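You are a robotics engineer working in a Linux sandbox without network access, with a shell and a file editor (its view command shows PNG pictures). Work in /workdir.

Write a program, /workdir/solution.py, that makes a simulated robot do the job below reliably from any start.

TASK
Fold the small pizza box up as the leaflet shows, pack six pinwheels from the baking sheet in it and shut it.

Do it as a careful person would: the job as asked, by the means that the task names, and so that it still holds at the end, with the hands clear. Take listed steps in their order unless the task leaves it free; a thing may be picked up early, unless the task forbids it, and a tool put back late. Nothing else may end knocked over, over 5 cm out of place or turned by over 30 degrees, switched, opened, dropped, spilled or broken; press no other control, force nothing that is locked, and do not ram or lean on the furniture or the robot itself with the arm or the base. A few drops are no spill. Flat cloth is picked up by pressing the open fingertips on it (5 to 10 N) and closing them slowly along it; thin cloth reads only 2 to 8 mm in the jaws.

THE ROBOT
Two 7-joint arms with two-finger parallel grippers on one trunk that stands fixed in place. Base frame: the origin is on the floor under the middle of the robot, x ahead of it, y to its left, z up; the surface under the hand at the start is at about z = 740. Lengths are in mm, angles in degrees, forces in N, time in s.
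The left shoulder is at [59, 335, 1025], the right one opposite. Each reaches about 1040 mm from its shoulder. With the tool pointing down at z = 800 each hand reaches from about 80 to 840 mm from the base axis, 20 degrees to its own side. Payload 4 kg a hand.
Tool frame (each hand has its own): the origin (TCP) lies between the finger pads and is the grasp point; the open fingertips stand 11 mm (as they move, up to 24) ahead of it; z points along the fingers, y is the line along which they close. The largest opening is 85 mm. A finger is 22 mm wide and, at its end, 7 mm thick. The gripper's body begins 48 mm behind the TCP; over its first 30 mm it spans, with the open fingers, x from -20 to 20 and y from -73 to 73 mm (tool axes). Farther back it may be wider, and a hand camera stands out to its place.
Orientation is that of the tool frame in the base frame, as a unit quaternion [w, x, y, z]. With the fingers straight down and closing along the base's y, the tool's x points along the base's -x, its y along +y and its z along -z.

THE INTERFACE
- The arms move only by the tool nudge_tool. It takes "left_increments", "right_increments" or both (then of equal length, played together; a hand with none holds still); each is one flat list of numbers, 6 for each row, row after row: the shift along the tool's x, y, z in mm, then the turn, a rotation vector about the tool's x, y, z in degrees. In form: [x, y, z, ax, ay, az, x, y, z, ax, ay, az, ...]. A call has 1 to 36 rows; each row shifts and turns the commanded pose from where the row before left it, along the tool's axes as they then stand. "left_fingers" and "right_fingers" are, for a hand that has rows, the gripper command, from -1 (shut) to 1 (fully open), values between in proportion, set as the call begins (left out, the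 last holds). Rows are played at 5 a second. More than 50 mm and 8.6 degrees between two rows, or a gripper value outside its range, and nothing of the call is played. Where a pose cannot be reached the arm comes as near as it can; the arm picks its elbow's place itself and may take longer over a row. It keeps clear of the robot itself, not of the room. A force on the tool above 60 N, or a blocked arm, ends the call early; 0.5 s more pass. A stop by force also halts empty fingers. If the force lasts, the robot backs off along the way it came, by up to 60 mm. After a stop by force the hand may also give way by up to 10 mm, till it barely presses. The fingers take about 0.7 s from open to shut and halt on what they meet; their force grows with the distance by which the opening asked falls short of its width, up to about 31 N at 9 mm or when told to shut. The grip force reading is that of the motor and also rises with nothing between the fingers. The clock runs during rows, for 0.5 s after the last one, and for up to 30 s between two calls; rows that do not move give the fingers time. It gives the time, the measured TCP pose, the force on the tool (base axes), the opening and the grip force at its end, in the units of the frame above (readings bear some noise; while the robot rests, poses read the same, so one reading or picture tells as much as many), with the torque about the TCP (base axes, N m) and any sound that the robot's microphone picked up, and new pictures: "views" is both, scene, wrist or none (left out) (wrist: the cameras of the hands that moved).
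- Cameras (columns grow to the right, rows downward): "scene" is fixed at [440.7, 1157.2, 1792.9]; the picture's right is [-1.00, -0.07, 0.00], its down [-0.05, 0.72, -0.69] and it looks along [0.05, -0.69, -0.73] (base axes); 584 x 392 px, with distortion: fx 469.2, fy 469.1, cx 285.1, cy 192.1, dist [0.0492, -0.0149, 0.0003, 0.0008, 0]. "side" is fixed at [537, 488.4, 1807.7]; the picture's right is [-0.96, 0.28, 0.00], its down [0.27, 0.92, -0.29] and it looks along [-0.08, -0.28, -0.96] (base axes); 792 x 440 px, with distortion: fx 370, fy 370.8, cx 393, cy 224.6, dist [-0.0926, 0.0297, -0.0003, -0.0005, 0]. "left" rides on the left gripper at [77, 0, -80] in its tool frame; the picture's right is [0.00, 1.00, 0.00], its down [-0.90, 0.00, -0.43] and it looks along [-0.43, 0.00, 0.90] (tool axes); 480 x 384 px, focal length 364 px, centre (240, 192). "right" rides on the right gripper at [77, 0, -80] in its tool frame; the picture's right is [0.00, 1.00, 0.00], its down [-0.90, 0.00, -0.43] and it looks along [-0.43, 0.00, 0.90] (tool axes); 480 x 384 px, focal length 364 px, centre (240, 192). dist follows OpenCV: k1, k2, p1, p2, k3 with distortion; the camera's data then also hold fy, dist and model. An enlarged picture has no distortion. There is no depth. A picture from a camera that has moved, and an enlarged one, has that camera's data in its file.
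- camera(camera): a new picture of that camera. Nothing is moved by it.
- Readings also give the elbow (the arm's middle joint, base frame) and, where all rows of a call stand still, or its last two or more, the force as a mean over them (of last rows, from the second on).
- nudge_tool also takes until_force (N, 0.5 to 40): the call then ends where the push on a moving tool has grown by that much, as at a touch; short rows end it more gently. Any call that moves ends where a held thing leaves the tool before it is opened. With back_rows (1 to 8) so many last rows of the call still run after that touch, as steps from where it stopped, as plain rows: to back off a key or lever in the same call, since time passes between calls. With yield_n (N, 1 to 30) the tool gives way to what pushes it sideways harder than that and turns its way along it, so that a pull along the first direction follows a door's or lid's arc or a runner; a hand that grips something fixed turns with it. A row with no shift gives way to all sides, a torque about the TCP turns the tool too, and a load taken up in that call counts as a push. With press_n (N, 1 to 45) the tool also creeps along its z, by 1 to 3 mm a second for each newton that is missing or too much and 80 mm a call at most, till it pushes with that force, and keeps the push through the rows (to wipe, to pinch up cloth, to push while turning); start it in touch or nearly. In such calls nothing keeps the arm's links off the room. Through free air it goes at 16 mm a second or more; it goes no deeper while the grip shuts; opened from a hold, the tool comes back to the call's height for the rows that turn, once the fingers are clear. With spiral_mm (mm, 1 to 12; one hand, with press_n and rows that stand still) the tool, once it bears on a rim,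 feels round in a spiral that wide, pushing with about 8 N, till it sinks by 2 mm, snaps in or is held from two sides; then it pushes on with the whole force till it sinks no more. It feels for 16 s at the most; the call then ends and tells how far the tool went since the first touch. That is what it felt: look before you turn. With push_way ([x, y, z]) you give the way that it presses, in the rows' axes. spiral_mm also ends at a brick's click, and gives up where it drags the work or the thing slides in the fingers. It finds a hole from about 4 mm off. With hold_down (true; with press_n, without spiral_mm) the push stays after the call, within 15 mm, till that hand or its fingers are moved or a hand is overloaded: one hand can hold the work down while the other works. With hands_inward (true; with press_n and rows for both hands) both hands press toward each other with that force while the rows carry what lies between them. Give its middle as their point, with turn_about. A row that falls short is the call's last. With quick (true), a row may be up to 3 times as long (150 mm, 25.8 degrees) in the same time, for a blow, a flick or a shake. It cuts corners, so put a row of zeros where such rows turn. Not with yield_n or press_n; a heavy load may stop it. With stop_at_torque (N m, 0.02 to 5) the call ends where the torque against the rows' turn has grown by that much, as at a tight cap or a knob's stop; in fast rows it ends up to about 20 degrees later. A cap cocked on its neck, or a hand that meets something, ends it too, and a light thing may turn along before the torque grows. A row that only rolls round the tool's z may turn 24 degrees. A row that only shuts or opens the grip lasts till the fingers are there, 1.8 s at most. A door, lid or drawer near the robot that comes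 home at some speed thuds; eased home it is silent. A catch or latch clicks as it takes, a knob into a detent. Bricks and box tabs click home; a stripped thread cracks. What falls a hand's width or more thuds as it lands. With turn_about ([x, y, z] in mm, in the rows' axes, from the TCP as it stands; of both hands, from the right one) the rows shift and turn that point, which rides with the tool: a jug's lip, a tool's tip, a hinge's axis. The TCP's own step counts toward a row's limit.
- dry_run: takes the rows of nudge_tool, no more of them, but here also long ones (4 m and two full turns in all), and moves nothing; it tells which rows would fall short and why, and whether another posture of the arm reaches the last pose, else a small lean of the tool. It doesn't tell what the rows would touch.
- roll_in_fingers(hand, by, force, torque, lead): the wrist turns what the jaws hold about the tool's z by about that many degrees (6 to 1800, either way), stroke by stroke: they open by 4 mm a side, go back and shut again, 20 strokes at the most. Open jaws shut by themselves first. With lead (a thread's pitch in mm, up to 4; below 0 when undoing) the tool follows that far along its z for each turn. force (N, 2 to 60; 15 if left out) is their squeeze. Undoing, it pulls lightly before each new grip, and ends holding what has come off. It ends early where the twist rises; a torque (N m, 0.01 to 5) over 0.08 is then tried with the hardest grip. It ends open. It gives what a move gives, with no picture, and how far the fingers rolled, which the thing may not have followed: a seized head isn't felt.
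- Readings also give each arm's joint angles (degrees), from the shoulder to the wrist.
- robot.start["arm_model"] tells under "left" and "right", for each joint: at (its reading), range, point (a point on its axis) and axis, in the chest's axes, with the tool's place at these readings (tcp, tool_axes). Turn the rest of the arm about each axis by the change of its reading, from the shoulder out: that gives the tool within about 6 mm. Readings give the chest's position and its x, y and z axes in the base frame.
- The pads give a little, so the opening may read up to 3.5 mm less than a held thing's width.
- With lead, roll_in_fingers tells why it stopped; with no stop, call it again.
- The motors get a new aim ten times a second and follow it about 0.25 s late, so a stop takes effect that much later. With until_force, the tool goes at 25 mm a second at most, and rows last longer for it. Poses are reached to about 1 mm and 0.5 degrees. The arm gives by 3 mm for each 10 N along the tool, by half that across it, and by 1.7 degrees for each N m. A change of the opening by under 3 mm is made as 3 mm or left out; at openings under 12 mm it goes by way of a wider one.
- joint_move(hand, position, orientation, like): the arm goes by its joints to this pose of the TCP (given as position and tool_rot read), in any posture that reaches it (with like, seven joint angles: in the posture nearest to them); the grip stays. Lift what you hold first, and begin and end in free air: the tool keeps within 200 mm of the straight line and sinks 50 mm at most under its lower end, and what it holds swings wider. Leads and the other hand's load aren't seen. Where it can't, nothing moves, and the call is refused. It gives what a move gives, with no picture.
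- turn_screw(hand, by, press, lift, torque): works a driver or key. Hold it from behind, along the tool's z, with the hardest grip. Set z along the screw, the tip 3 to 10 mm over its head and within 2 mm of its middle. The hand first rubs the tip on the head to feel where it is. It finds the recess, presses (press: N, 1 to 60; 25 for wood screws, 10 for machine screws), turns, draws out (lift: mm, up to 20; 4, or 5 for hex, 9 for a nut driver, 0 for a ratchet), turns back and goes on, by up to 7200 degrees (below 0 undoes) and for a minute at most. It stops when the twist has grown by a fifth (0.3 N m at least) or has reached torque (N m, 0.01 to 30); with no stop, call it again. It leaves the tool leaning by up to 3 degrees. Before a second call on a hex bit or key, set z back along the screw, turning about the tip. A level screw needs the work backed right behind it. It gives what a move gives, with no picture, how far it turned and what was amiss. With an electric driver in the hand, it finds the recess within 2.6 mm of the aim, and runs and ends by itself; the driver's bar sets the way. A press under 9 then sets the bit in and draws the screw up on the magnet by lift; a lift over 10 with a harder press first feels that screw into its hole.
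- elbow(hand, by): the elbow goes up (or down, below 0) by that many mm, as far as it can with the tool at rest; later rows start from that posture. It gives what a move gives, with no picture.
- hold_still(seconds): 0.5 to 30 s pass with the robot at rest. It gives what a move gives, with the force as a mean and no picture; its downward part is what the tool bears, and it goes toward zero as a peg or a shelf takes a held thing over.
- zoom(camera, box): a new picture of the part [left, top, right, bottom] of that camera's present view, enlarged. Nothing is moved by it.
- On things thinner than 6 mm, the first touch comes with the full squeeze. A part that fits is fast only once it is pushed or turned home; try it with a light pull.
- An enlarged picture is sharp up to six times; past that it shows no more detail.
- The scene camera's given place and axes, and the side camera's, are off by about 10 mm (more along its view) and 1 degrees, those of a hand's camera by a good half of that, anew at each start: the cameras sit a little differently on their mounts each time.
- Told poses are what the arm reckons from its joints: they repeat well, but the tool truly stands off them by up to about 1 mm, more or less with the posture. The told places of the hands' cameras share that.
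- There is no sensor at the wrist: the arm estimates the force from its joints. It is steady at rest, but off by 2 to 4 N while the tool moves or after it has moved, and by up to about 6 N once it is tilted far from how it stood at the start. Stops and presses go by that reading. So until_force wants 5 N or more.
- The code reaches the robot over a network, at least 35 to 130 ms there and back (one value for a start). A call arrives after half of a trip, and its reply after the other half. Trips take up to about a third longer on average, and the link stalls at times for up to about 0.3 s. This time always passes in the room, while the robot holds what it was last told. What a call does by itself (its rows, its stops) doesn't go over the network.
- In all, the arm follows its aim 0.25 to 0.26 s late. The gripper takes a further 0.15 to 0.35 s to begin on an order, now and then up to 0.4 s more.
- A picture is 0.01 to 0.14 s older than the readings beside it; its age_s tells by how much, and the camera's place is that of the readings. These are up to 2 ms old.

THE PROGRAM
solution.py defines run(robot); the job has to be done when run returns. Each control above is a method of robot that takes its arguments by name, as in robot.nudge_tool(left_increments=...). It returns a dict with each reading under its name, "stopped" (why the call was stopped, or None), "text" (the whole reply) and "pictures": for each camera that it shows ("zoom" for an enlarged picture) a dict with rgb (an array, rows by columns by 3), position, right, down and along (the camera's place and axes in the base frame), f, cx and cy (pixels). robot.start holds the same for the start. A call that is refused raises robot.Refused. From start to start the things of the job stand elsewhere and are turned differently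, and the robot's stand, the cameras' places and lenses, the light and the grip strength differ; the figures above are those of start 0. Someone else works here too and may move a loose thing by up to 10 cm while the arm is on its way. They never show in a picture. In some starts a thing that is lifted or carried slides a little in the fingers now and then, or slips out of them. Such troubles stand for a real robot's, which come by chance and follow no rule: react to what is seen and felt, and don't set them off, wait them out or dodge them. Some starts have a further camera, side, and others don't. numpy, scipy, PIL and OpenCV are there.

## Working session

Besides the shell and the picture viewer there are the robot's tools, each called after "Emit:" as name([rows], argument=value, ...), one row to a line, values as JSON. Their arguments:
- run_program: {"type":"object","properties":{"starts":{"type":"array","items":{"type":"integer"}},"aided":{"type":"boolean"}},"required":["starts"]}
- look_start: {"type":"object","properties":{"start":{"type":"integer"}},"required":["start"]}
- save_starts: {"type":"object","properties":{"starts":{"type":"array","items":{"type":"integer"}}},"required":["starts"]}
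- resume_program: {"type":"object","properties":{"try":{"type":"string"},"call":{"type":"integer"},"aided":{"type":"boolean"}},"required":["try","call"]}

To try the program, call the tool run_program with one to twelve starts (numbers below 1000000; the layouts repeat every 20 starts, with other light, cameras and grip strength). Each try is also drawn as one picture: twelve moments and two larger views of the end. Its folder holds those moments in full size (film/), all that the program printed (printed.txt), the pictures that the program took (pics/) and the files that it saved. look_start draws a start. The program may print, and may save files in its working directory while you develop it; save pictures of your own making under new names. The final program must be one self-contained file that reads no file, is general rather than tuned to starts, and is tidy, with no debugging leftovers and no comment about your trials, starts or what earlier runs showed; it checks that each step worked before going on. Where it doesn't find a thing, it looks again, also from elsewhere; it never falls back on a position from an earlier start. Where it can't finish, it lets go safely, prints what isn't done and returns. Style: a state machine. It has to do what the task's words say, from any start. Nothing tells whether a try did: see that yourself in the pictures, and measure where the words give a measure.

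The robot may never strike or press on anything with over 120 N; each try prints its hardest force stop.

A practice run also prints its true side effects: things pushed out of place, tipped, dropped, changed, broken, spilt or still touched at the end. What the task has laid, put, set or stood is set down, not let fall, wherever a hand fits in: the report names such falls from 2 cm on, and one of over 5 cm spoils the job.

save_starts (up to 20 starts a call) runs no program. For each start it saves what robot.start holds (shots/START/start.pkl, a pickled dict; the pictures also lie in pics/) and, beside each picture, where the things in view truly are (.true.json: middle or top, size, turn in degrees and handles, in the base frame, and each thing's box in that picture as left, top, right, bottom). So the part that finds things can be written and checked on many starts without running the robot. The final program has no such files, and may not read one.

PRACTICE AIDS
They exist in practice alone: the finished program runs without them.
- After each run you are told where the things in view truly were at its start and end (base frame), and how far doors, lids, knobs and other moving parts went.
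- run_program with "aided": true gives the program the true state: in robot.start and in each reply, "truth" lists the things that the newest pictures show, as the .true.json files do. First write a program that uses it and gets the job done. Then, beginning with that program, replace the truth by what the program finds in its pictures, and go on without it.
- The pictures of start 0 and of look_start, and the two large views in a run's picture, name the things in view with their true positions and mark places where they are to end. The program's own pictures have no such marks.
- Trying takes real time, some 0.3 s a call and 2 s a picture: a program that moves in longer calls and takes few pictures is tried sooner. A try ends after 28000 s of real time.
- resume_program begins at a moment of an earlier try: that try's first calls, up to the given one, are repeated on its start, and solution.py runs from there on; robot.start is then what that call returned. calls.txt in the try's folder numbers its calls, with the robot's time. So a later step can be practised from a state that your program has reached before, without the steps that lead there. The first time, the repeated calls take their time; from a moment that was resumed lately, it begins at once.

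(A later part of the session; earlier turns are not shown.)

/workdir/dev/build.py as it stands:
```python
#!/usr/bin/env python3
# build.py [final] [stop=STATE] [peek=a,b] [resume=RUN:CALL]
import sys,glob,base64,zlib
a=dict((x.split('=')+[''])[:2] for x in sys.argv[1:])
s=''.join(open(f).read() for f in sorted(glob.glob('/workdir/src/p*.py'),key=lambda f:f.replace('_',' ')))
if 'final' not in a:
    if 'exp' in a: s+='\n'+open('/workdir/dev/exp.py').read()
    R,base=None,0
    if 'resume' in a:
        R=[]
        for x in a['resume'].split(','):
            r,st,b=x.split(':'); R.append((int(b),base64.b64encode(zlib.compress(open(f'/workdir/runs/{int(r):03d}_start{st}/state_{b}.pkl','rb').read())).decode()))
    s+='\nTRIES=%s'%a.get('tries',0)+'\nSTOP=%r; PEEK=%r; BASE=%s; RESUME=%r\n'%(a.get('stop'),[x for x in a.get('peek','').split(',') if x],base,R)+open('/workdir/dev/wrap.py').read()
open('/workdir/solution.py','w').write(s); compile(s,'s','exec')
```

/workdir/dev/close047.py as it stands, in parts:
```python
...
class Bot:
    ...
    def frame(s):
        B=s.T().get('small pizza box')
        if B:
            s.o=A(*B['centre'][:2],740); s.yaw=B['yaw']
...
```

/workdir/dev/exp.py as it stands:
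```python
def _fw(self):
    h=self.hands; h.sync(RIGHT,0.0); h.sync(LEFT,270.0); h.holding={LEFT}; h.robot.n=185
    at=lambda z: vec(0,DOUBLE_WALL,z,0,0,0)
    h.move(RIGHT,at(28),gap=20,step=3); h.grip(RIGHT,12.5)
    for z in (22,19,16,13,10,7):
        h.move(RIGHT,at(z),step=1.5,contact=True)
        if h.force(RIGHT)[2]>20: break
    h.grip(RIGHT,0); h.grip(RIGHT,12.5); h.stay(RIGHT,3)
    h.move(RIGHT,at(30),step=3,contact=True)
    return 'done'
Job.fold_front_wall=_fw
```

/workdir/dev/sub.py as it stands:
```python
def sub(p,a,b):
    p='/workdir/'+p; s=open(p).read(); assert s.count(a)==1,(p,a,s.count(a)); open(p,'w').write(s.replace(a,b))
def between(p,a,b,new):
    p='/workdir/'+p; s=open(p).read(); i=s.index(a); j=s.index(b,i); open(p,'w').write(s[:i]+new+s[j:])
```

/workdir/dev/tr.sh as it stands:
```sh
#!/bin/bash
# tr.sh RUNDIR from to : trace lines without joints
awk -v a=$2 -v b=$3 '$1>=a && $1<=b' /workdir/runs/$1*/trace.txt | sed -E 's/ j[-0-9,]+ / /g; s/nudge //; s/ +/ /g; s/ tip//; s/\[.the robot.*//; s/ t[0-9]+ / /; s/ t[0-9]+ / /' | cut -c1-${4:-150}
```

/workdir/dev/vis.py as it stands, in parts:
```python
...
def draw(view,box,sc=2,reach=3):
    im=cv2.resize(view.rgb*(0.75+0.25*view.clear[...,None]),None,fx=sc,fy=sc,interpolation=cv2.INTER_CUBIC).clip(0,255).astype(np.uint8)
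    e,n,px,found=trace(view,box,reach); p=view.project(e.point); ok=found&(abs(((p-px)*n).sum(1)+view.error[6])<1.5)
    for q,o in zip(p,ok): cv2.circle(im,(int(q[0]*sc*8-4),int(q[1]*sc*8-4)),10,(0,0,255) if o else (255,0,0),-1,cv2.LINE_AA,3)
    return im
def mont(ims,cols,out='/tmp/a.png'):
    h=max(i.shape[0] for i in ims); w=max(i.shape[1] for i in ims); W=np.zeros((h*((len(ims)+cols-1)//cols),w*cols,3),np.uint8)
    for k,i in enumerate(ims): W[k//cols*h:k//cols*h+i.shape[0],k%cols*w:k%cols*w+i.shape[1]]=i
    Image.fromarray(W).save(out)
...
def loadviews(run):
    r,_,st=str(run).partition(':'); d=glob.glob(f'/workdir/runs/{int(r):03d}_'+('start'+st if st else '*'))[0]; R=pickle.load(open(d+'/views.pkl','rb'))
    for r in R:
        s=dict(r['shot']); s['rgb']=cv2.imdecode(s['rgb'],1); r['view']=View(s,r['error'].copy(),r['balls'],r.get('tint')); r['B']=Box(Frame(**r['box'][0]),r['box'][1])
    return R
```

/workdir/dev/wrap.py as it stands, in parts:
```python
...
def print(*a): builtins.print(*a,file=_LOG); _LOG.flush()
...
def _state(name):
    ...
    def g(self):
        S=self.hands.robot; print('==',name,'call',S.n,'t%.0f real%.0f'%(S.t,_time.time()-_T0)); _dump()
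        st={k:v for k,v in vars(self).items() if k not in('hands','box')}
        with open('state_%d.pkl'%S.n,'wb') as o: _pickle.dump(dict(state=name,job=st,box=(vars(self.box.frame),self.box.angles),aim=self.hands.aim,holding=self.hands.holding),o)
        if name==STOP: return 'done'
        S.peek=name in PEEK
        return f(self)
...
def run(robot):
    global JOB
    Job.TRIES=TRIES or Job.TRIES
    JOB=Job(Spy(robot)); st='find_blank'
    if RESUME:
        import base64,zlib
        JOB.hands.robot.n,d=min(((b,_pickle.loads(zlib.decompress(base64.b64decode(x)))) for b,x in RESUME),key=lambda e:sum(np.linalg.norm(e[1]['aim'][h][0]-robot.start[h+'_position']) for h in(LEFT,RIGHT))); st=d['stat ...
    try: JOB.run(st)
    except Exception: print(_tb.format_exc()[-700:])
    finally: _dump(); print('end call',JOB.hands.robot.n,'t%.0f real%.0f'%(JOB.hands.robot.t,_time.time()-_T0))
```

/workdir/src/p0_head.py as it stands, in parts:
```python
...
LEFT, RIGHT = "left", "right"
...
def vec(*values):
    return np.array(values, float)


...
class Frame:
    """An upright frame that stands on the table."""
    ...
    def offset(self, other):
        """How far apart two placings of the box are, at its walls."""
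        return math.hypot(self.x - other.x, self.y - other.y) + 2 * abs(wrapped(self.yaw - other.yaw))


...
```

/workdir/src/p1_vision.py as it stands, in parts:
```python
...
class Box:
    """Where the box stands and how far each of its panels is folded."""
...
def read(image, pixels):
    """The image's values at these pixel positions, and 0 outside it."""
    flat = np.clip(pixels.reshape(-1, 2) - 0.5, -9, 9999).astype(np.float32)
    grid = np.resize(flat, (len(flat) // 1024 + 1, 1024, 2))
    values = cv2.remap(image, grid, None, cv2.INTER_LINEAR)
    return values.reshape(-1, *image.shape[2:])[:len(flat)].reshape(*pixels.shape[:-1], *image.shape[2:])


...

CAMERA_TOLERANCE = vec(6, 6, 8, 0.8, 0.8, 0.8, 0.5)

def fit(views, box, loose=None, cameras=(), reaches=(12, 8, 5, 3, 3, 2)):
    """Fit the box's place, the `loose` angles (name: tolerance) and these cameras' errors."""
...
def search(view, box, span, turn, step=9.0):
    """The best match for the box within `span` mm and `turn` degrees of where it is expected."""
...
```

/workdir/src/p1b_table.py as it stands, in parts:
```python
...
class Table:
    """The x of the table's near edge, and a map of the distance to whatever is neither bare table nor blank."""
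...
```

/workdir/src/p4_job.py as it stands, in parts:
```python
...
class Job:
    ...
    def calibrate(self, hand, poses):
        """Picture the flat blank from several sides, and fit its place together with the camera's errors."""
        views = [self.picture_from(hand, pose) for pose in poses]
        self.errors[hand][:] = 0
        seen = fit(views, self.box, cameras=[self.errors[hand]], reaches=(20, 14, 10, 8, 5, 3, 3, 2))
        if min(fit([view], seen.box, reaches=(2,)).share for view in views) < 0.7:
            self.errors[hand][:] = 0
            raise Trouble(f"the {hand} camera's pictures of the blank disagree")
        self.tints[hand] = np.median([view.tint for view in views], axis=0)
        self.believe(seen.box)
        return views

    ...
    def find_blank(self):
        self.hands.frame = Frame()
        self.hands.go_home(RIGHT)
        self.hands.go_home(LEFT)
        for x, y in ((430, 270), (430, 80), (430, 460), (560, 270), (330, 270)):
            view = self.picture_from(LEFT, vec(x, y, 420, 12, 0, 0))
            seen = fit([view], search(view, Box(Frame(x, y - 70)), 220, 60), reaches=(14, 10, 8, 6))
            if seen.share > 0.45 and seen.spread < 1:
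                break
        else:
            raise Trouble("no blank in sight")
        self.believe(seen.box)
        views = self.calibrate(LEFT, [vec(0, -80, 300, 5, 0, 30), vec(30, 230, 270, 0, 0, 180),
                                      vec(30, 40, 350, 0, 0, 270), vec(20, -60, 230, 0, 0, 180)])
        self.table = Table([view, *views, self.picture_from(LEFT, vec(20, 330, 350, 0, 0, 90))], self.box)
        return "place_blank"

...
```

Emit:
run_program(starts=[1,3,10,11,13,14], aided=true)

```text
start 1: the program ran to its end; ended at 28 s after 20 calls; force stops 0; side effects: none; picture: runs/070_start1/film.png
truly, at the start (base frame, mm): small pizza box middle [393.0, 225.0, 741.0], turned -10.0 degrees; pinwheel middle [458.0, -251.0, 755.0], turned 144.0 degrees; small pizza box inside top [394.0, 226.0, 743.0], turned -10.0 degrees; pinwheel middle [501.0, -97.0, 755.0], turned -151.0 degrees; pinwheel middle [404.0, -153.0, 755.0], turned 155.0 degrees; pinwheel middle [480.0, -174.0, 755.0], turned -12.0 degrees; pinwheel middle [426.0, -76.0, 755.0], turned -95.0 degrees; pinwheel middle [383.0, -230.0, 755.0], turned -98.0 degrees; small pizza box right front ear middle [490.0, 78.0, 741.0], turned to -0.0 degrees (shut 90.0, open 0.0); small pizza box front wall middle [371.0, 100.0, 741.0], turned to -0.0 degrees (shut 90.0, open 0.0); small pizza box wall top middle [366.0, 73.0, 741.0], turned to -0.0 degrees (shut 90.0, open 0.0); small pizza box right side middle [513.0, 203.0, 741.0], turned to 0.0 degrees (shut 90.0, open 0.0); small pizza box inner wall middle [361.0, 46.0, 741.0], turned to 0.0 degrees (shut 90.0, open 0.0); baking sheet middle [442.0, -163.0, 744.0], turned 164.0 degrees; pizza box leaflet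 middle [698.0, 222.0, 873.0], turned -94.0 degrees; small pizza box left front ear middle [252.0, 121.0, 741.0], turned to -0.0 degrees (shut 90.0, open 0.0)
truly, at the end (base frame, mm): small pizza box middle [393.0, 225.0, 741.0], turned -10.0 degrees; pinwheel middle [458.0, -251.0, 755.0], turned 144.0 degrees; small pizza box inside top [394.0, 226.0, 743.0], turned -10.0 degrees; pinwheel middle [501.0, -97.0, 755.0], turned -151.0 degrees; pinwheel middle [404.0, -153.0, 755.0], turned 155.0 degrees; pinwheel middle [480.0, -174.0, 755.0], turned -12.0 degrees; pinwheel middle [426.0, -76.0, 755.0], turned -95.0 degrees; pinwheel middle [383.0, -230.0, 755.0], turned -98.0 degrees; baking sheet middle [442.0, -163.0, 744.0], turned 164.0 degrees; small pizza box lid flap middle [458.0, 583.0, 741.0], turned to 0.0 degrees (shut 90.0, open 0.0); small pizza box lid middle [437.0, 468.0, 741.0], turned to 0.0 degrees (shut 90.0, open 0.0); small pizza box right lid wing middle [547.0, 452.0, 741.0], turned to 0.0 degrees (shut 90.0, open 0.0); small pizza box left lid wing middle [328.0, 491.0, 741.0], turned to 0.0 degrees (shut 90.0, open 0.0); small pizza box back wall middle [416.0, 349.0, 741.0], turned to -0.0 degrees (shut 90.0, open 0.0); small pizza box right back ear middle [535.0, 327.0, 741.0], turned to 0.0 degrees (shut 90.0, open 0.0); small pizza box left back ear middle [297.0, 370.0, 741.0], turned to 0.0 degrees (shut 90.0, open 0.0)
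truly, parts that move: small pizza box right front ear turns from 90 (shut) to 0 (open) degrees: -0 at the start, -0 to -0 on the way, -0 at the end; small pizza box front wall turns from 90 (shut) to 0 (open) degrees: -0 at the start, -0 to -0 on the way, -0 at the end; small pizza box wall top turns from 90 (shut) to 0 (open) degrees: -0 at the start, -0 to -0 on the way, -0 at the end; small pizza box right side turns from 90 (shut) to 0 (open) degrees: 0 at the start, 0 to 0 on the way, 0 at the end; small pizza box inner wall turns from 90 (shut) to 0 (open) degrees: 0 at the start, 0 to 0 on the way, 0 at the end; small pizza box left front ear turns from 90 (shut) to 0 (open) degrees: -0 at the start, -0 to -0 on the way, -0 at the end; small pizza box right back ear turns from 90 (shut) to 0 (open) degrees: 0 at the start, 0 to 0 on the way, 0 at the end; small pizza box back wall turns from 90 (shut) to 0 (open) degrees: -0 at the start, -0 to -0 on the way, -0 at the end

start 3: the program ran to its end; ended at 28 s after 20 calls; force stops 0; side effects: none; picture: runs/070_start3/film.png
truly, at the start (base frame, mm): small pizza box middle [400.0, 273.0, 741.0], turned 16.0 degrees; pinwheel middle [489.0, -175.0, 755.0], turned 118.0 degrees; small pizza box inside top [399.0, 275.0, 743.0], turned 16.0 degrees; pinwheel middle [465.0, -99.0, 755.0], turned 8.0 degrees; pinwheel middle [442.0, -22.0, 755.0], turned 115.0 degrees; pinwheel middle [414.0, -198.0, 755.0], turned 62.0 degrees; pinwheel middle [367.0, -45.0, 755.0], turned -3.0 degrees; pinwheel middle [391.0, -122.0, 755.0], turned -159.0 degrees; small pizza box right front ear middle [551.0, 183.0, 741.0], turned to -0.0 degrees (shut 90.0, open 0.0); baking sheet middle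 [428.0, -110.0, 744.0], turned 17.0 degrees; small pizza box right side middle [516.0, 306.0, 741.0], turned to 0.0 degrees (shut 90.0, open 0.0); small pizza box front wall middle [434.0, 152.0, 741.0], turned to -0.0 degrees (shut 90.0, open 0.0); small pizza box wall top middle [441.0, 125.0, 741.0], turned to -0.0 degrees (shut 90.0, open 0.0); small pizza box inner wall middle [449.0, 99.0, 741.0], turned to 0.0 degrees (shut 90.0, open 0.0); pizza box leaflet middle [766.0, 277.0, 873.0], turned -71.0 degrees; small pizza box left front ear middle [318.0, 118.0, 741.0], turned to -0.0 degrees (shut 90.0, open 0.0)
truly, at the end (base frame, mm): small pizza box middle [400.0, 273.0, 741.0], turned 16.0 degrees; pinwheel middle [489.0, -175.0, 755.0], turned 118.0 degrees; small pizza box inside top [399.0, 275.0, 743.0], turned 16.0 degrees; pinwheel middle [465.0, -99.0, 755.0], turned 8.0 degrees; pinwheel middle [442.0, -22.0, 755.0], turned 115.0 degrees; pinwheel middle [414.0, -198.0, 755.0], turned 62.0 degrees; pinwheel middle [367.0, -45.0, 755.0], turned -3.0 degrees; pinwheel middle [391.0, -122.0, 755.0], turned -159.0 degrees; small pizza box lid flap middle [302.0, 624.0, 741.0], turned to 0.0 degrees (shut 90.0, open 0.0); small pizza box lid middle [333.0, 512.0, 741.0], turned to 0.0 degrees (shut 90.0, open 0.0); baking sheet middle [428.0, -110.0, 744.0], turned 17.0 degrees; small pizza box right lid wing middle [439.0, 545.0, 741.0], turned to 0.0 degrees (shut 90.0, open 0.0); small pizza box left lid wing middle [225.0, 485.0, 741.0], turned to 0.0 degrees (shut 90.0, open 0.0); small pizza box back wall middle [366.0, 395.0, 741.0], turned to -0.0 degrees (shut 90.0, open 0.0); small pizza box right back ear middle [482.0, 427.0, 741.0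], turned to 0.0 degrees (shut 90.0, open 0.0); small pizza box left back ear middle [249.0, 362.0, 741.0], turned to 0.0 degrees (shut 90.0, open 0.0)
truly, parts that move: small pizza box right front ear turns from 90 (shut) to 0 (open) degrees: -0 at the start, -0 to -0 on the way, -0 at the end; small pizza box right side turns from 90 (shut) to 0 (open) degrees: 0 at the start, 0 to 0 on the way, 0 at the end; small pizza box front wall turns from 90 (shut) to 0 (open) degrees: -0 at the start, -0 to -0 on the way, -0 at the end; small pizza box wall top turns from 90 (shut) to 0 (open) degrees: -0 at the start, -0 to -0 on the way, -0 at the end; small pizza box inner wall turns from 90 (shut) to 0 (open) degrees: 0 at the start, 0 to 0 on the way, 0 at the end; small pizza box left front ear turns from 90 (shut) to 0 (open) degrees: -0 at the start, -0 to -0 on the way, -0 at the end; small pizza box right back ear turns from 90 (shut) to 0 (open) degrees: 0 at the start, 0 to 0 on the way, 0 at the end; small pizza box left side turns from 90 (shut) to 0 (open) degrees: 0 at the start, 0 to 0 on the way, 0 at the end

start 10: the program ran to its end; ended at 28 s after 20 calls; force stops 0; side effects: none; picture: runs/070_start10/film.png
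truly, at the start (base frame, mm): small pizza box middle [487.0, 183.0, 741.0], turned 28.0 degrees; pinwheel middle [350.0, -148.0, 755.0], turned 4.0 degrees; small pizza box inside top [486.0, 184.0, 743.0], turned 28.0 degrees; pinwheel middle [416.0, -294.0, 755.0], turned 69.0 degrees; pinwheel middle [454.0, -189.0, 755.0], turned 15.0 degrees; pinwheel middle [421.0, -116.0, 755.0], turned 122.0 degrees; pinwheel middle [487.0, -262.0, 755.0], turned 125.0 degrees; pinwheel middle [383.0, -221.0, 755.0], turned -152.0 degrees; small pizza box front wall middle [547.0, 72.0, 741.0], turned to -0.0 degrees (shut 90.0, open 0.0); small pizza box wall top middle [560.0, 47.0, 741.0], turned to -0.0 degrees (shut 90.0, open 0.0); small pizza box inner wall middle [573.0, 23.0, 741.0], turned to 0.0 degrees (shut 90.0, open 0.0); baking sheet middle [418.0, -205.0, 744.0], turned 24.0 degrees; small pizza box left front ear middle [441.0, 13.0, 741.0], turned to -0.0 degrees (shut 90.0, open 0.0); small pizza box right front ear middle [654.0, 128.0, 741.0], turned to -0.0 degrees (shut 90.0, open 0.0); small pizza box left side middle [380.0, 125.0, 741.0], turned to 0.0 degrees (shut 90.0, open 0.0); pizza box leaflet middle [799.0, 135.0, 873.0], turned -87.0 degrees
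truly, at the end (base frame, mm): small pizza box middle [487.0, 183.0, 741.0], turned 28.0 degrees; pinwheel middle [350.0, -148.0, 755.0], turned 4.0 degrees; small pizza box inside top [486.0, 184.0, 743.0], turned 28.0 degrees; pinwheel middle [416.0, -294.0, 755.0], turned 69.0 degrees; pinwheel middle [454.0, -189.0, 755.0], turned 15.0 degrees; pinwheel middle [421.0, -116.0, 755.0], turned 122.0 degrees; pinwheel middle [487.0, -262.0, 755.0], turned 125.0 degrees; pinwheel middle [383.0, -221.0, 755.0], turned -152.0 degrees; baking sheet middle [418.0, -205.0, 744.0], turned 24.0 degrees; small pizza box lid flap middle [314.0, 503.0, 741.0], turned to 0.0 degrees (shut 90.0, open 0.0); small pizza box lid middle [369.0, 400.0, 741.0], turned to 0.0 degrees (shut 90.0, open 0.0); small pizza box right lid wing middle [465.0, 456.0, 741.0], turned to 0.0 degrees (shut 90.0, open 0.0); small pizza box left lid wing middle [270.0, 350.0, 741.0], turned to 0.0 degrees (shut 90.0, open 0.0); small pizza box back wall middle [427.0, 294.0, 741.0], turned to -0.0 degrees (shut 90.0, open 0.0); small pizza box right back ear middle [533.0, 351.0, 741.0], turned to 0.0 degrees (shut 90.0, open 0.0); small pizza box left back ear middle [320.0, 236.0, 741.0], turned to 0.0 degrees (shut 90.0, open 0.0)
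truly, parts that move: small pizza box front wall turns from 90 (shut) to 0 (open) degrees: -0 at the start, -0 to -0 on the way, -0 at the end; small pizza box wall top turns from 90 (shut) to 0 (open) degrees: -0 at the start, -0 to -0 on the way, -0 at the end; small pizza box inner wall turns from 90 (shut) to 0 (open) degrees: 0 at the start, 0 to 0 on the way, 0 at the end; small pizza box left front ear turns from 90 (shut) to 0 (open) degrees: -0 at the start, -0 to -0 on the way, -0 at the end; small pizza box right front ear turns from 90 (shut) to 0 (open) degrees: -0 at the start, -0 to -0 on the way, -0 at the end; small pizza box left side turns from 90 (shut) to 0 (open) degrees: 0 at the start, 0 to 0 on the way, 0 at the end; small pizza box right side turns from 90 (shut) to 0 (open) degrees: 0 at the start, 0 to 0 on the way, 0 at the end; small pizza box back wall turns from 90 (shut) to 0 (open) degrees: -0 at the start, -0 to -0 on the way, -0 at the end

start 11: the program ran to its end; ended at 45 s after 23 calls; force stops 0; side effects: none; picture: runs/070_start11/film.png
truly, at the start (base frame, mm): small pizza box middle [442.0, 171.0, 741.0], turned 20.0 degrees; pinwheel middle [473.0, -279.0, 755.0], turned -80.0 degrees; small pizza box inside top [441.0, 173.0, 743.0], turned 20.0 degrees; pinwheel middle [522.0, -179.0, 755.0], turned -91.0 degrees; pinwheel middle [548.0, -252.0, 755.0], turned 27.0 degrees; pinwheel middle [397.0, -305.0, 755.0], turned 30.0 degrees; pinwheel middle [371.0, -232.0, 755.0], turned -26.0 degrees; pinwheel middle [447.0, -205.0, 755.0], turned 113.0 degrees; pizza box leaflet middle [731.0, 160.0, 873.0], turned -95.0 degrees; small pizza box right side middle [555.0, 213.0, 741.0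], turned to 0.0 degrees (shut 90.0, open 0.0); small pizza box right front ear middle [600.0, 94.0, 741.0], turned to -0.0 degrees (shut 90.0, open 0.0); small pizza box front wall middle [486.0, 53.0, 741.0], turned to -0.0 degrees (shut 90.0, open 0.0); small pizza box wall top middle [496.0, 27.0, 741.0], turned to -0.0 degrees (shut 90.0, open 0.0); small pizza box inner wall middle [505.0, 1.0, 741.0], turned to 0.0 degrees (shut 90.0, open 0.0); small pizza box right back ear middle [511.0, 331.0, 741.0], turned to 0.0 degrees (shut 90.0, open 0.0); small pizza box left front ear middle [373.0, 9.0, 741.0], turned to -0.0 degrees (shut 90.0, open 0.0)
truly, at the end (base frame, mm): small pizza box middle [442.0, 171.0, 741.0], turned 20.0 degrees; pinwheel middle [473.0, -279.0, 755.0], turned -80.0 degrees; small pizza box inside top [441.0, 173.0, 743.0], turned 20.0 degrees; pinwheel middle [522.0, -179.0, 755.0], turned -91.0 degrees; pinwheel middle [548.0, -252.0, 755.0], turned 27.0 degrees; pinwheel middle [397.0, -305.0, 755.0], turned 30.0 degrees; pinwheel middle [371.0, -232.0, 755.0], turned -26.0 degrees; pinwheel middle [447.0, -205.0, 755.0], turned 113.0 degrees; baking sheet middle [460.0, -242.0, 744.0], turned -71.0 degrees; small pizza box lid flap middle [314.0, 512.0, 741.0], turned to 0.0 degrees (shut 90.0, open 0.0); small pizza box lid middle [355.0, 403.0, 741.0], turned to 0.0 degrees (shut 90.0, open 0.0); small pizza box right lid wing middle [458.0, 445.0, 741.0], turned to 0.0 degrees (shut 90.0, open 0.0); small pizza box left lid wing middle [250.0, 367.0, 741.0], turned to 0.0 degrees (shut 90.0, open 0.0); small pizza box back wall middle [397.0, 289.0, 741.0], turned to -0.0 degrees (shut 90.0, open 0.0); small pizza box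 right back ear middle [511.0, 331.0, 741.0], turned to 0.0 degrees (shut 90.0, open 0.0); small pizza box left back ear middle [284.0, 246.0, 741.0], turned to 0.0 degrees (shut 90.0, open 0.0)
truly, parts that move: small pizza box right side turns from 90 (shut) to 0 (open) degrees: 0 at the start, 0 to 0 on the way, 0 at the end; small pizza box right front ear turns from 90 (shut) to 0 (open) degrees: -0 at the start, -0 to -0 on the way, -0 at the end; small pizza box front wall turns from 90 (shut) to 0 (open) degrees: -0 at the start, -0 to -0 on the way, -0 at the end; small pizza box wall top turns from 90 (shut) to 0 (open) degrees: -0 at the start, -0 to -0 on the way, -0 at the end; small pizza box inner wall turns from 90 (shut) to 0 (open) degrees: 0 at the start, 0 to 0 on the way, 0 at the end; small pizza box right back ear turns from 90 (shut) to 0 (open) degrees: 0 at the start, 0 to 0 on the way, 0 at the end; small pizza box left front ear turns from 90 (shut) to 0 (open) degrees: -0 at the start, -0 to -0 on the way, -0 at the end; small pizza box back wall turns from 90 (shut) to 0 (open) degrees: -0 at the start, -0 to -0 on the way, -0 at the end

start 13: the program ran to its end; ended at 27 s after 20 calls; force stops 0; side effects: none; picture: runs/070_start13/film.png
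truly, at the start (base frame, mm): small pizza box middle [397.0, 183.0, 741.0], turned -15.0 degrees; pinwheel middle [414.0, -204.0, 755.0], turned -120.0 degrees; small pizza box inside top [398.0, 184.0, 743.0], turned -15.0 degrees; pinwheel middle [347.0, -159.0, 755.0], turned 36.0 degrees; pinwheel middle [480.0, -249.0, 755.0], turned 101.0 degrees; pinwheel middle [391.0, -95.0, 755.0], turned 154.0 degrees; pinwheel middle [457.0, -139.0, 755.0], turned 47.0 degrees; pinwheel middle [523.0, -184.0, 755.0], turned 157.0 degrees; baking sheet middle [435.0, -172.0, 744.0], turned 56.0 degrees; small pizza box right front ear middle [482.0, 29.0, 741.0], turned to -0.0 degrees (shut 90.0, open 0.0); small pizza box right side middle [515.0, 152.0, 741.0], turned to 0.0 degrees (shut 90.0, open 0.0); pizza box leaflet middle [768.0, 178.0, 873.0], turned -85.0 degrees; box of yellow cornmeal middle [835.0, -330.0, 825.0], turned -100.0 degrees; small pizza box front wall middle [365.0, 61.0, 741.0], turned to -0.0 degrees (shut 90.0, open 0.0); small pizza box wall top middle [358.0, 34.0, 741.0], turned to -0.0 degrees (shut 90.0, open 0.0); small pizza box inner wall middle [351.0, 7.0, 741.0], turned to 0.0 degrees (shut 90.0, open 0.0)
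truly, at the end (base frame, mm): small pizza box middle [397.0, 183.0, 741.0], turned -15.0 degrees; pinwheel middle [414.0, -204.0, 755.0], turned -120.0 degrees; small pizza box inside top [398.0, 184.0, 743.0], turned -15.0 degrees; pinwheel middle [347.0, -159.0, 755.0], turned 36.0 degrees; pinwheel middle [480.0, -249.0, 755.0], turned 101.0 degrees; pinwheel middle [391.0, -95.0, 755.0], turned 154.0 degrees; pinwheel middle [457.0, -139.0, 755.0], turned 47.0 degrees; pinwheel middle [523.0, -184.0, 755.0], turned 157.0 degrees; baking sheet middle [435.0, -172.0, 744.0], turned 56.0 degrees; small pizza box lid flap middle [489.0, 535.0, 741.0], turned to 0.0 degrees (shut 90.0, open 0.0); small pizza box lid middle [460.0, 422.0, 741.0], turned to 0.0 degrees (shut 90.0, open 0.0); small pizza box right lid wing middle [568.0, 397.0, 741.0], turned to 0.0 degrees (shut 90.0, open 0.0); small pizza box left lid wing middle [353.0, 453.0, 741.0], turned to 0.0 degrees (shut 90.0, open 0.0); small pizza box back wall middle [429.0, 305.0, 741.0], turned to -0.0 degrees (shut 90.0, open 0.0); box of yellow cornmeal middle [835.0, -330.0, 825.0], turned -100.0 degrees; small pizza box right back ear middle [546.0, 274.0, 741.0], turned to 0.0 degrees (shut 90.0, open 0.0)
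truly, parts that move: small pizza box right front ear turns from 90 (shut) to 0 (open) degrees: -0 at the start, -0 to -0 on the way, -0 at the end; small pizza box right side turns from 90 (shut) to 0 (open) degrees: 0 at the start, 0 to 0 on the way, 0 at the end; small pizza box front wall turns from 90 (shut) to 0 (open) degrees: -0 at the start, -0 to -0 on the way, -0 at the end; small pizza box wall top turns from 90 (shut) to 0 (open) degrees: -0 at the start, -0 to -0 on the way, -0 at the end; small pizza box inner wall turns from 90 (shut) to 0 (open) degrees: 0 at the start, 0 to 0 on the way, 0 at the end; small pizza box right back ear turns from 90 (shut) to 0 (open) degrees: 0 at the start, 0 to 0 on the way, 0 at the end; small pizza box back wall turns from 90 (shut) to 0 (open) degrees: -0 at the start, -0 to -0 on the way, -0 at the end; small pizza box left front ear turns from 90 (shut) to 0 (open) degrees: -0 at the start, -0 to -0 on the way, -0 at the end

start 14: the program ran to its end; ended at 28 s after 20 calls; force stops 0; side effects: none; picture: runs/070_start14/film.png
truly, at the start (base frame, mm): small pizza box middle [420.0, 247.0, 741.0], turned 2.0 degrees; pinwheel middle [505.0, -125.0, 755.0], turned 83.0 degrees; small pizza box inside top [420.0, 249.0, 743.0], turned 2.0 degrees; pinwheel middle [426.0, -109.0, 755.0], turned -57.0 degrees; pinwheel middle [568.0, -217.0, 755.0], turned -4.0 degrees; pinwheel middle [489.0, -201.0, 755.0], turned -111.0 degrees; pinwheel middle [411.0, -185.0, 755.0], turned 0.0 degrees; pinwheel middle [583.0, -140.0, 755.0], turned -122.0 degrees; baking sheet middle [497.0, -163.0, 744.0], turned -101.0 degrees; small pizza box right front ear middle [546.0, 125.0,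 741.0], turned to -0.0 degrees (shut 90.0, open 0.0); small pizza box front wall middle [425.0, 121.0, 741.0], turned to -0.0 degrees (shut 90.0, open 0.0); pizza box leaflet middle [726.0, 262.0, 873.0], turned -101.0 degrees; small pizza box right side middle [541.0, 252.0, 741.0], turned to 0.0 degrees (shut 90.0, open 0.0); small pizza box wall top middle [426.0, 93.0, 741.0], turned to -0.0 degrees (shut 90.0, open 0.0); small pizza box inner wall middle [428.0, 66.0, 741.0], turned to 0.0 degrees (shut 90.0, open 0.0); small pizza box left front ear middle [304.0, 115.0, 741.0], turned to -0.0 degrees (shut 90.0, open 0.0)
truly, at the end (base frame, mm): small pizza box middle [420.0, 247.0, 741.0], turned 2.0 degrees; pinwheel middle [505.0, -125.0, 755.0], turned 83.0 degrees; small pizza box inside top [420.0, 249.0, 743.0], turned 2.0 degrees; pinwheel middle [426.0, -109.0, 755.0], turned -57.0 degrees; pinwheel middle [568.0, -217.0, 755.0], turned -4.0 degrees; pinwheel middle [489.0, -201.0, 755.0], turned -111.0 degrees; pinwheel middle [411.0, -185.0, 755.0], turned 0.0 degrees; pinwheel middle [583.0, -140.0, 755.0], turned -122.0 degrees; baking sheet middle [497.0, -163.0, 744.0], turned -101.0 degrees; small pizza box lid flap middle [404.0, 611.0, 741.0], turned to 0.0 degrees (shut 90.0, open 0.0); small pizza box lid middle [409.0, 494.0, 741.0], turned to 0.0 degrees (shut 90.0, open 0.0); small pizza box right lid wing middle [520.0, 502.0, 741.0], turned to 0.0 degrees (shut 90.0, open 0.0); small pizza box left lid wing middle [298.0, 493.0, 741.0], turned to 0.0 degrees (shut 90.0, open 0.0); small pizza box back wall middle [414.0, 373.0, 741.0], turned to -0.0 degrees (shut 90.0, open 0.0); small pizza box right back ear middle [535.0,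 378.0, 741.0], turned to 0.0 degrees (shut 90.0, open 0.0); small pizza box left back ear middle [294.0, 368.0, 741.0], turned to 0.0 degrees (shut 90.0, open 0.0)
truly, parts that move: small pizza box right front ear turns from 90 (shut) to 0 (open) degrees: -0 at the start, -0 to -0 on the way, -0 at the end; small pizza box front wall turns from 90 (shut) to 0 (open) degrees: -0 at the start, -0 to -0 on the way, -0 at the end; small pizza box right side turns from 90 (shut) to 0 (open) degrees: 0 at the start, 0 to 0 on the way, 0 at the end; small pizza box wall top turns from 90 (shut) to 0 (open) degrees: -0 at the start, -0 to -0 on the way, -0 at the end; small pizza box inner wall turns from 90 (shut) to 0 (open) degrees: 0 at the start, 0 to 0 on the way, 0 at the end; small pizza box left front ear turns from 90 (shut) to 0 (open) degrees: -0 at the start, -0 to -0 on the way, -0 at the end; small pizza box left side turns from 90 (shut) to 0 (open) degrees: 0 at the start, 0 to 0 on the way, 0 at the end; small pizza box lid turns from 90 (shut) to 0 (open) degrees: 0 at the start, 0 to 0 on the way, 0 at the end
```

```bash
cd /workdir && tail -8 runs/070_start1/log.txt | cut -c1-150; cat runs/070_start11/log.txt | head -5 | cut -c1-150; dev/tr.sh 070_start11 1 8 100
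```

```text
    state, troubled = getattr(self, state)(), False
                      ~~~~~~~~~~~~~~~~~~~~^^
  File "solution.py", line 1740, in g
    with open('state_%d.pkl'%S.n,'wb') as o: _pickle.dump(dict(state=name,job=st,box=(vars(self.box.frame),self.box.angles),aim=self.hands.aim,holding
                                             ~~~~~~~~~~~~^^^^^^^^^^^^^^^^^^^^^^^^^^^^^^^^^^^^^^^^^^^^^^^^^^^^^^^^^^^^^^^^^^^^^^^^^^^^^^^^^^^^^^^^^^^^^
_pickle.PicklingError: Can't pickle <class '<run_path>.Table'>: import of module '<run_path>' failed

end call 20 t28 real27
== find_blank call 0 t0 real0
 cal left [  2.51   1.15 -22.02  -0.72   0.37   0.22  -0.24] 440.8 172.5 20.6 d(-1 2 1)
== place_blank call 23 t45 real39
 "solution.py", line 1755, in run
    try: JOB.run(st)
1 joint r 479.6 -329.9 295.7 F -0 -0 0 g85.1 f0 e97 box 442,171,741 y20 
2 joint l 480.0 170.6 316.4 F -1 -0 1 g85.1 f0 e98 box 442,171,741 y20 
3 l 430.5 269.4 419.9 F 1 0 -1 g85.1 f0 e1 box 442,171,741 y20 
4 l 430.4 269.5 419.9 F 1 -0 -0 g85.1 f0 e1 box 442,171,741 y20 
5 camer box 442,171,741 y20 
6 l 430.3 79.6 419.6 F 1 1 1 g85.1 f0 e1 box 442,171,741 y20 
7 l 430.6 79.4 418.9 F -0 0 1 g85.1 f0 e1 box 442,171,741 y20 
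8 camer box 442,171,741 y20 
```

```bash
cd /workdir && python3 - <<'E'
exec(open('/workdir/dev/sub.py').read())
sub('dev/wrap.py',"st={k:v for k,v in vars(self).items() if k not in('hands','box')}","st={k:v for k,v in vars(self).items() if k not in('hands','box')}; st['table']=self.table and vars(self.table)")
sub('dev/wrap.py',"JOB.hands.holding=d['holding']","JOB.hands.holding=d['holding']; JOB.table=Table.__new__(Table); vars(JOB.table).update(d['job'].get('table') or dict(room=d['job']['room'],edge=d['job']['table_edge']))")
E
grep -h " cal " runs/06[3-9]_*/log.txt runs/070*/log.txt | awk '{print $2,$3,$4,$5,$6}' | sort -u | tr -d '[' | awk '{printf "%s %s | ", substr($1,1,1), $4}'; echo
python3 - <<'E'
exec(open('dev/vis.py').read())
R=loadviews('70:11'); print([r['n'] for r in R])
err=R[-1]['error'].copy(); box=R[-1]['B']
for r in R: r['view'].error=err
print([round(fit([r['view']],box,reaches=(2,)).share,2) for r in R])
for r in R[:2]:
    v=r['view']; v.error=np.zeros(7)
    x,y=v.position[:2]
    s=fit([v],search(v,Box(Frame(430,200 if r is R[0] else 10)),220,60),reaches=(14,10,8,6)); print(s.share,s.spread,s.box.frame)
    v.error=err
mont([draw(r['view'],box,1) for r in R[:6]],3)
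E
```

```text
l -5.3 | l 5.44 | l -5.34 | l -22.02 | l -13.74 | l 4.66 | l -13.83 | l 4.62 | l -13.74 | l -12.42 | l 5.61 | l 4.35 | l 6.46 | l 6.44 | l 0.03 | l -0.02 | l 0.02 | l -2.47 | l 0.81 | l 1.13 | l 9.22 | l 2.85 | l 3.13 | l -1.12 | r 1.721e+01 | r -6.1 | r -4.88 | r -1.88 | r 6.61 | r 6.7 | r 6.72 | r 6.11 | r 1.70e+01 | r 6.63 | r 6.17 | r -0.62 | r 9.29 | r 9.45 | r 13. | r 13.05 | 
[5, 8, 11, 14, 17, 20, 23]
[np.float64(1.0), np.float64(1.0), np.float64(1.0), np.float64(1.0), np.float64(1.0), np.float64(1.0), np.float64(1.0)]
0.27075812274368233 0.3715756576306201 Frame(x=np.float64(431.4034838648754), y=np.float64(177.9878815443118), yaw=np.float64(21.882435391822984), z=740.0)
0.4642857142857143 0.35417917472076954 Frame(x=np.float64(437.5317293293694), y=np.float64(173.1266565376354), yaw=np.float64(20.48590407875882), z=740.0)
```

View /tmp/a.png

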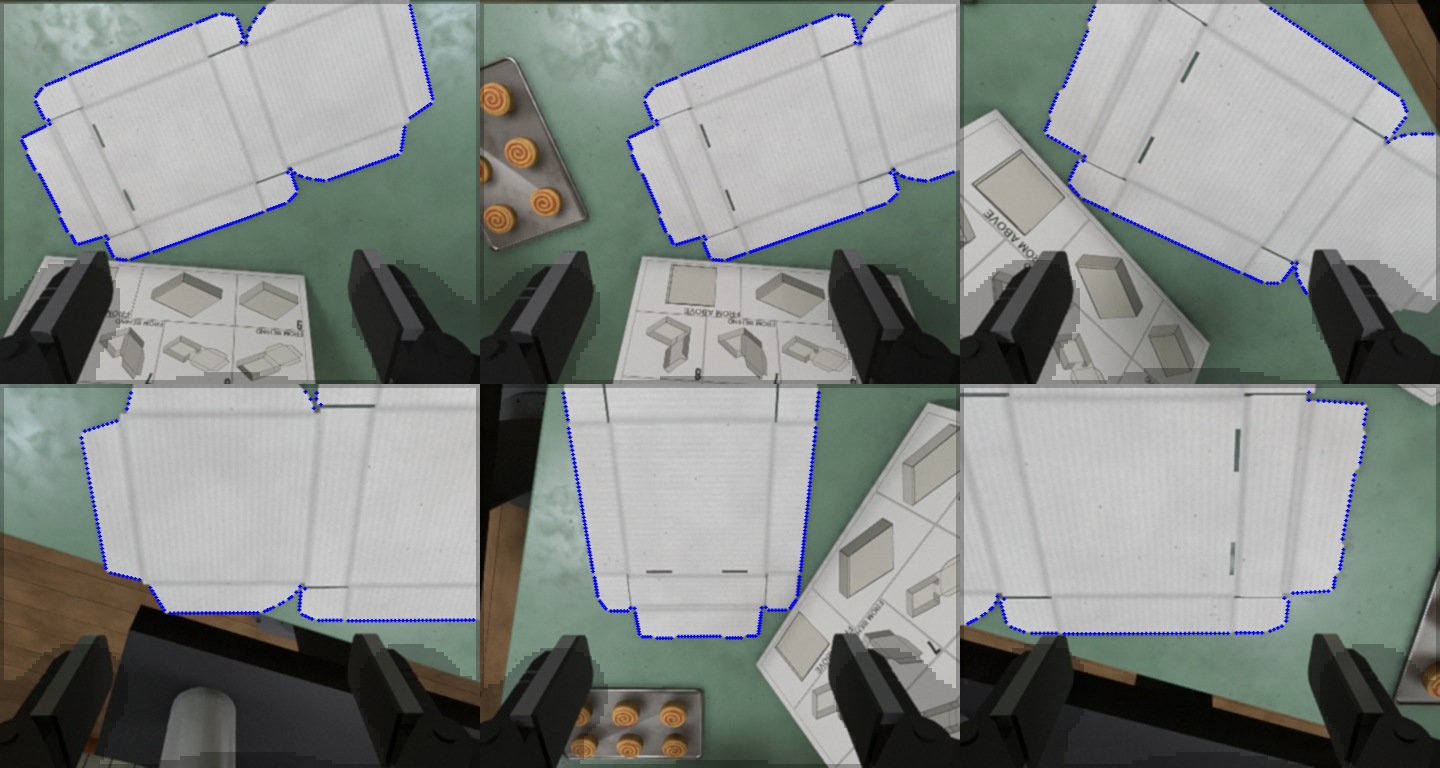

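```bash
cd /workdir && python3 - <<'E'
exec(open('/workdir/dev/sub.py').read())
sub('src/p1_vision.py','CAMERA_TOLERANCE = vec(6, 6, 8,','CAMERA_TOLERANCE = vec(6, 6, 12,')
sub('src/p4_job.py','''            seen = fit([view], search(view, Box(Frame(x, y - 70)), 220, 60), reaches=(14, 10, 8, 6))
            if seen.share > 0.45 and seen.spread < 1:
                break
''','''            self.errors[LEFT][:] = 0
            rough = fit([view], search(view, Box(Frame(x, y - 70)), 220, 60), cameras=[view.error], reaches=WIDE_REACHES)
            seen = fit([view], rough.box, reaches=(2,))
            if seen.share > 0.75 and seen.spread < 1:
                break
''')
sub('src/p4_job.py','cameras=[self.errors[hand]], reaches=(20, 14, 10, 8, 5, 3, 3, 2))','cameras=[self.errors[hand]], reaches=WIDE_REACHES)')
sub('src/p1_vision.py','CAMERA_TOLERANCE = vec(6, 6, 12, 0.8, 0.8, 0.8, 0.5)\n','CAMERA_TOLERANCE = vec(6, 6, 12, 0.8, 0.8, 0.8, 0.5)\nWIDE_REACHES = (28, 20, 14, 10, 8, 5, 3, 3, 2)             # for a camera that is not calibrated yet\n')
E
cat > /tmp/t.py <<'E'
exec(open('dev/vis.py').read())
rng=np.random.default_rng(1)
for run in ('70:11','69:1','68:2','68:15','69:9','68:6'):
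    R=loadviews(run); L=[r for r in R if r['hand']=='left']; i=[k for k,r in enumerate(L) if abs(r['error'][6])>0][0]; true=L[i]['error']; B=L[i]['B']
    out=[]
    for t in range(5):
        e0=true+np.r_[rng.normal(0,1,6)*[7,7,15,.9,.9,.9],0]; e0[6]=0
        e=e0.copy(); v=L[0]['view']; v.error=e
        r=fit([v],search(v,Box(Frame(430,200)),220,60),cameras=[e],reaches=WIDE_REACHES); s=fit([v],r.box,reaches=(2,))
        e[:]=e0; vs=[x['view'] for x in L[i-4:i]]
        for x in vs: x.error=e
        c=fit(vs,s.box,cameras=[e],reaches=WIDE_REACHES); m=min(fit([x],c.box,reaches=(2,)).share for x in vs)
        o='%.2f/%.1f %.2f d%.1f'%(s.share,s.spread,m,c.box.frame.offset(B.frame))
        Rr=[r for r in R if r['hand']=='right']
        if Rr:
            tr=Rr[3]['error']; e=tr+np.r_[rng.normal(0,1,6)*[7,7,15,.9,.9,.9],0]; vs=[x['view'] for x in Rr[:3]]
            for x in vs: x.error=e
            c=fit(vs,Rr[0]['B'],cameras=[e],reaches=WIDE_REACHES); o+=' R%.2f e%.1f'%(min(fit([x],c.box,reaches=(2,)).share for x in vs),np.linalg.norm((e-tr)[:3]))
        out.append(o)
    print(run,' | '.join(out))
E
python3 /tmp/t.py
```

```text
70:11 1.00/0.2 1.00 d0.0 | 1.00/0.2 1.00 d0.0 | 1.00/0.2 1.00 d0.0 | 1.00/0.2 1.00 d0.0 | 1.00/0.2 1.00 d0.1
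69:1 0.99/0.2 1.00 d0.0 R0.99 e0.3 | 0.99/0.2 1.00 d0.0 R0.99 e0.2 | 0.99/0.2 1.00 d0.0 R0.99 e0.2 | 0.99/0.2 1.00 d0.0 R0.99 e0.3 | 0.99/0.2 1.00 d0.0 R0.99 e0.5
68:2 1.00/0.2 1.00 d0.0 R0.99 e0.3 | 1.00/0.2 1.00 d0.0 R0.99 e0.5 | 1.00/0.2 1.00 d0.0 R0.99 e0.4 | 1.00/0.2 1.00 d0.0 R0.99 e0.2 | 1.00/0.2 1.00 d0.0 R0.99 e0.2
68:15 1.00/0.3 0.97 d0.0 R1.00 e0.5 | 1.00/0.3 0.96 d0.0 R1.00 e0.3 | 1.00/0.3 0.97 d0.0 R0.99 e0.6 | 1.00/0.3 0.97 d0.0 R1.00 e0.5 | 1.00/0.3 0.97 d0.0 R0.99 e0.3
69:9 1.00/0.2 0.98 d0.0 R1.00 e0.5 | 1.00/0.2 0.98 d0.0 R1.00 e0.3 | 1.00/0.2 0.98 d0.0 R1.00 e0.3 | 1.00/0.2 0.98 d0.0 R1.00 e0.6 | 1.00/0.2 0.98 d0.0 R1.00 e0.2
68:6 1.00/0.3 1.00 d0.0 R0.96 e0.1 | 1.00/0.3 1.00 d0.0 R0.97 e0.0 | 1.00/0.3 1.00 d0.1 R0.97 e0.2 | 1.00/0.3 1.00 d0.0 R0.96 e0.3 | 1.00/0.3 1.00 d0.0 R0.96 e0.3
```

```bash
cd /workdir && python3 dev/build.py tries=3 && python3 -m pyflakes solution.py 2>/dev/null | head
```

```text
(no output)
```

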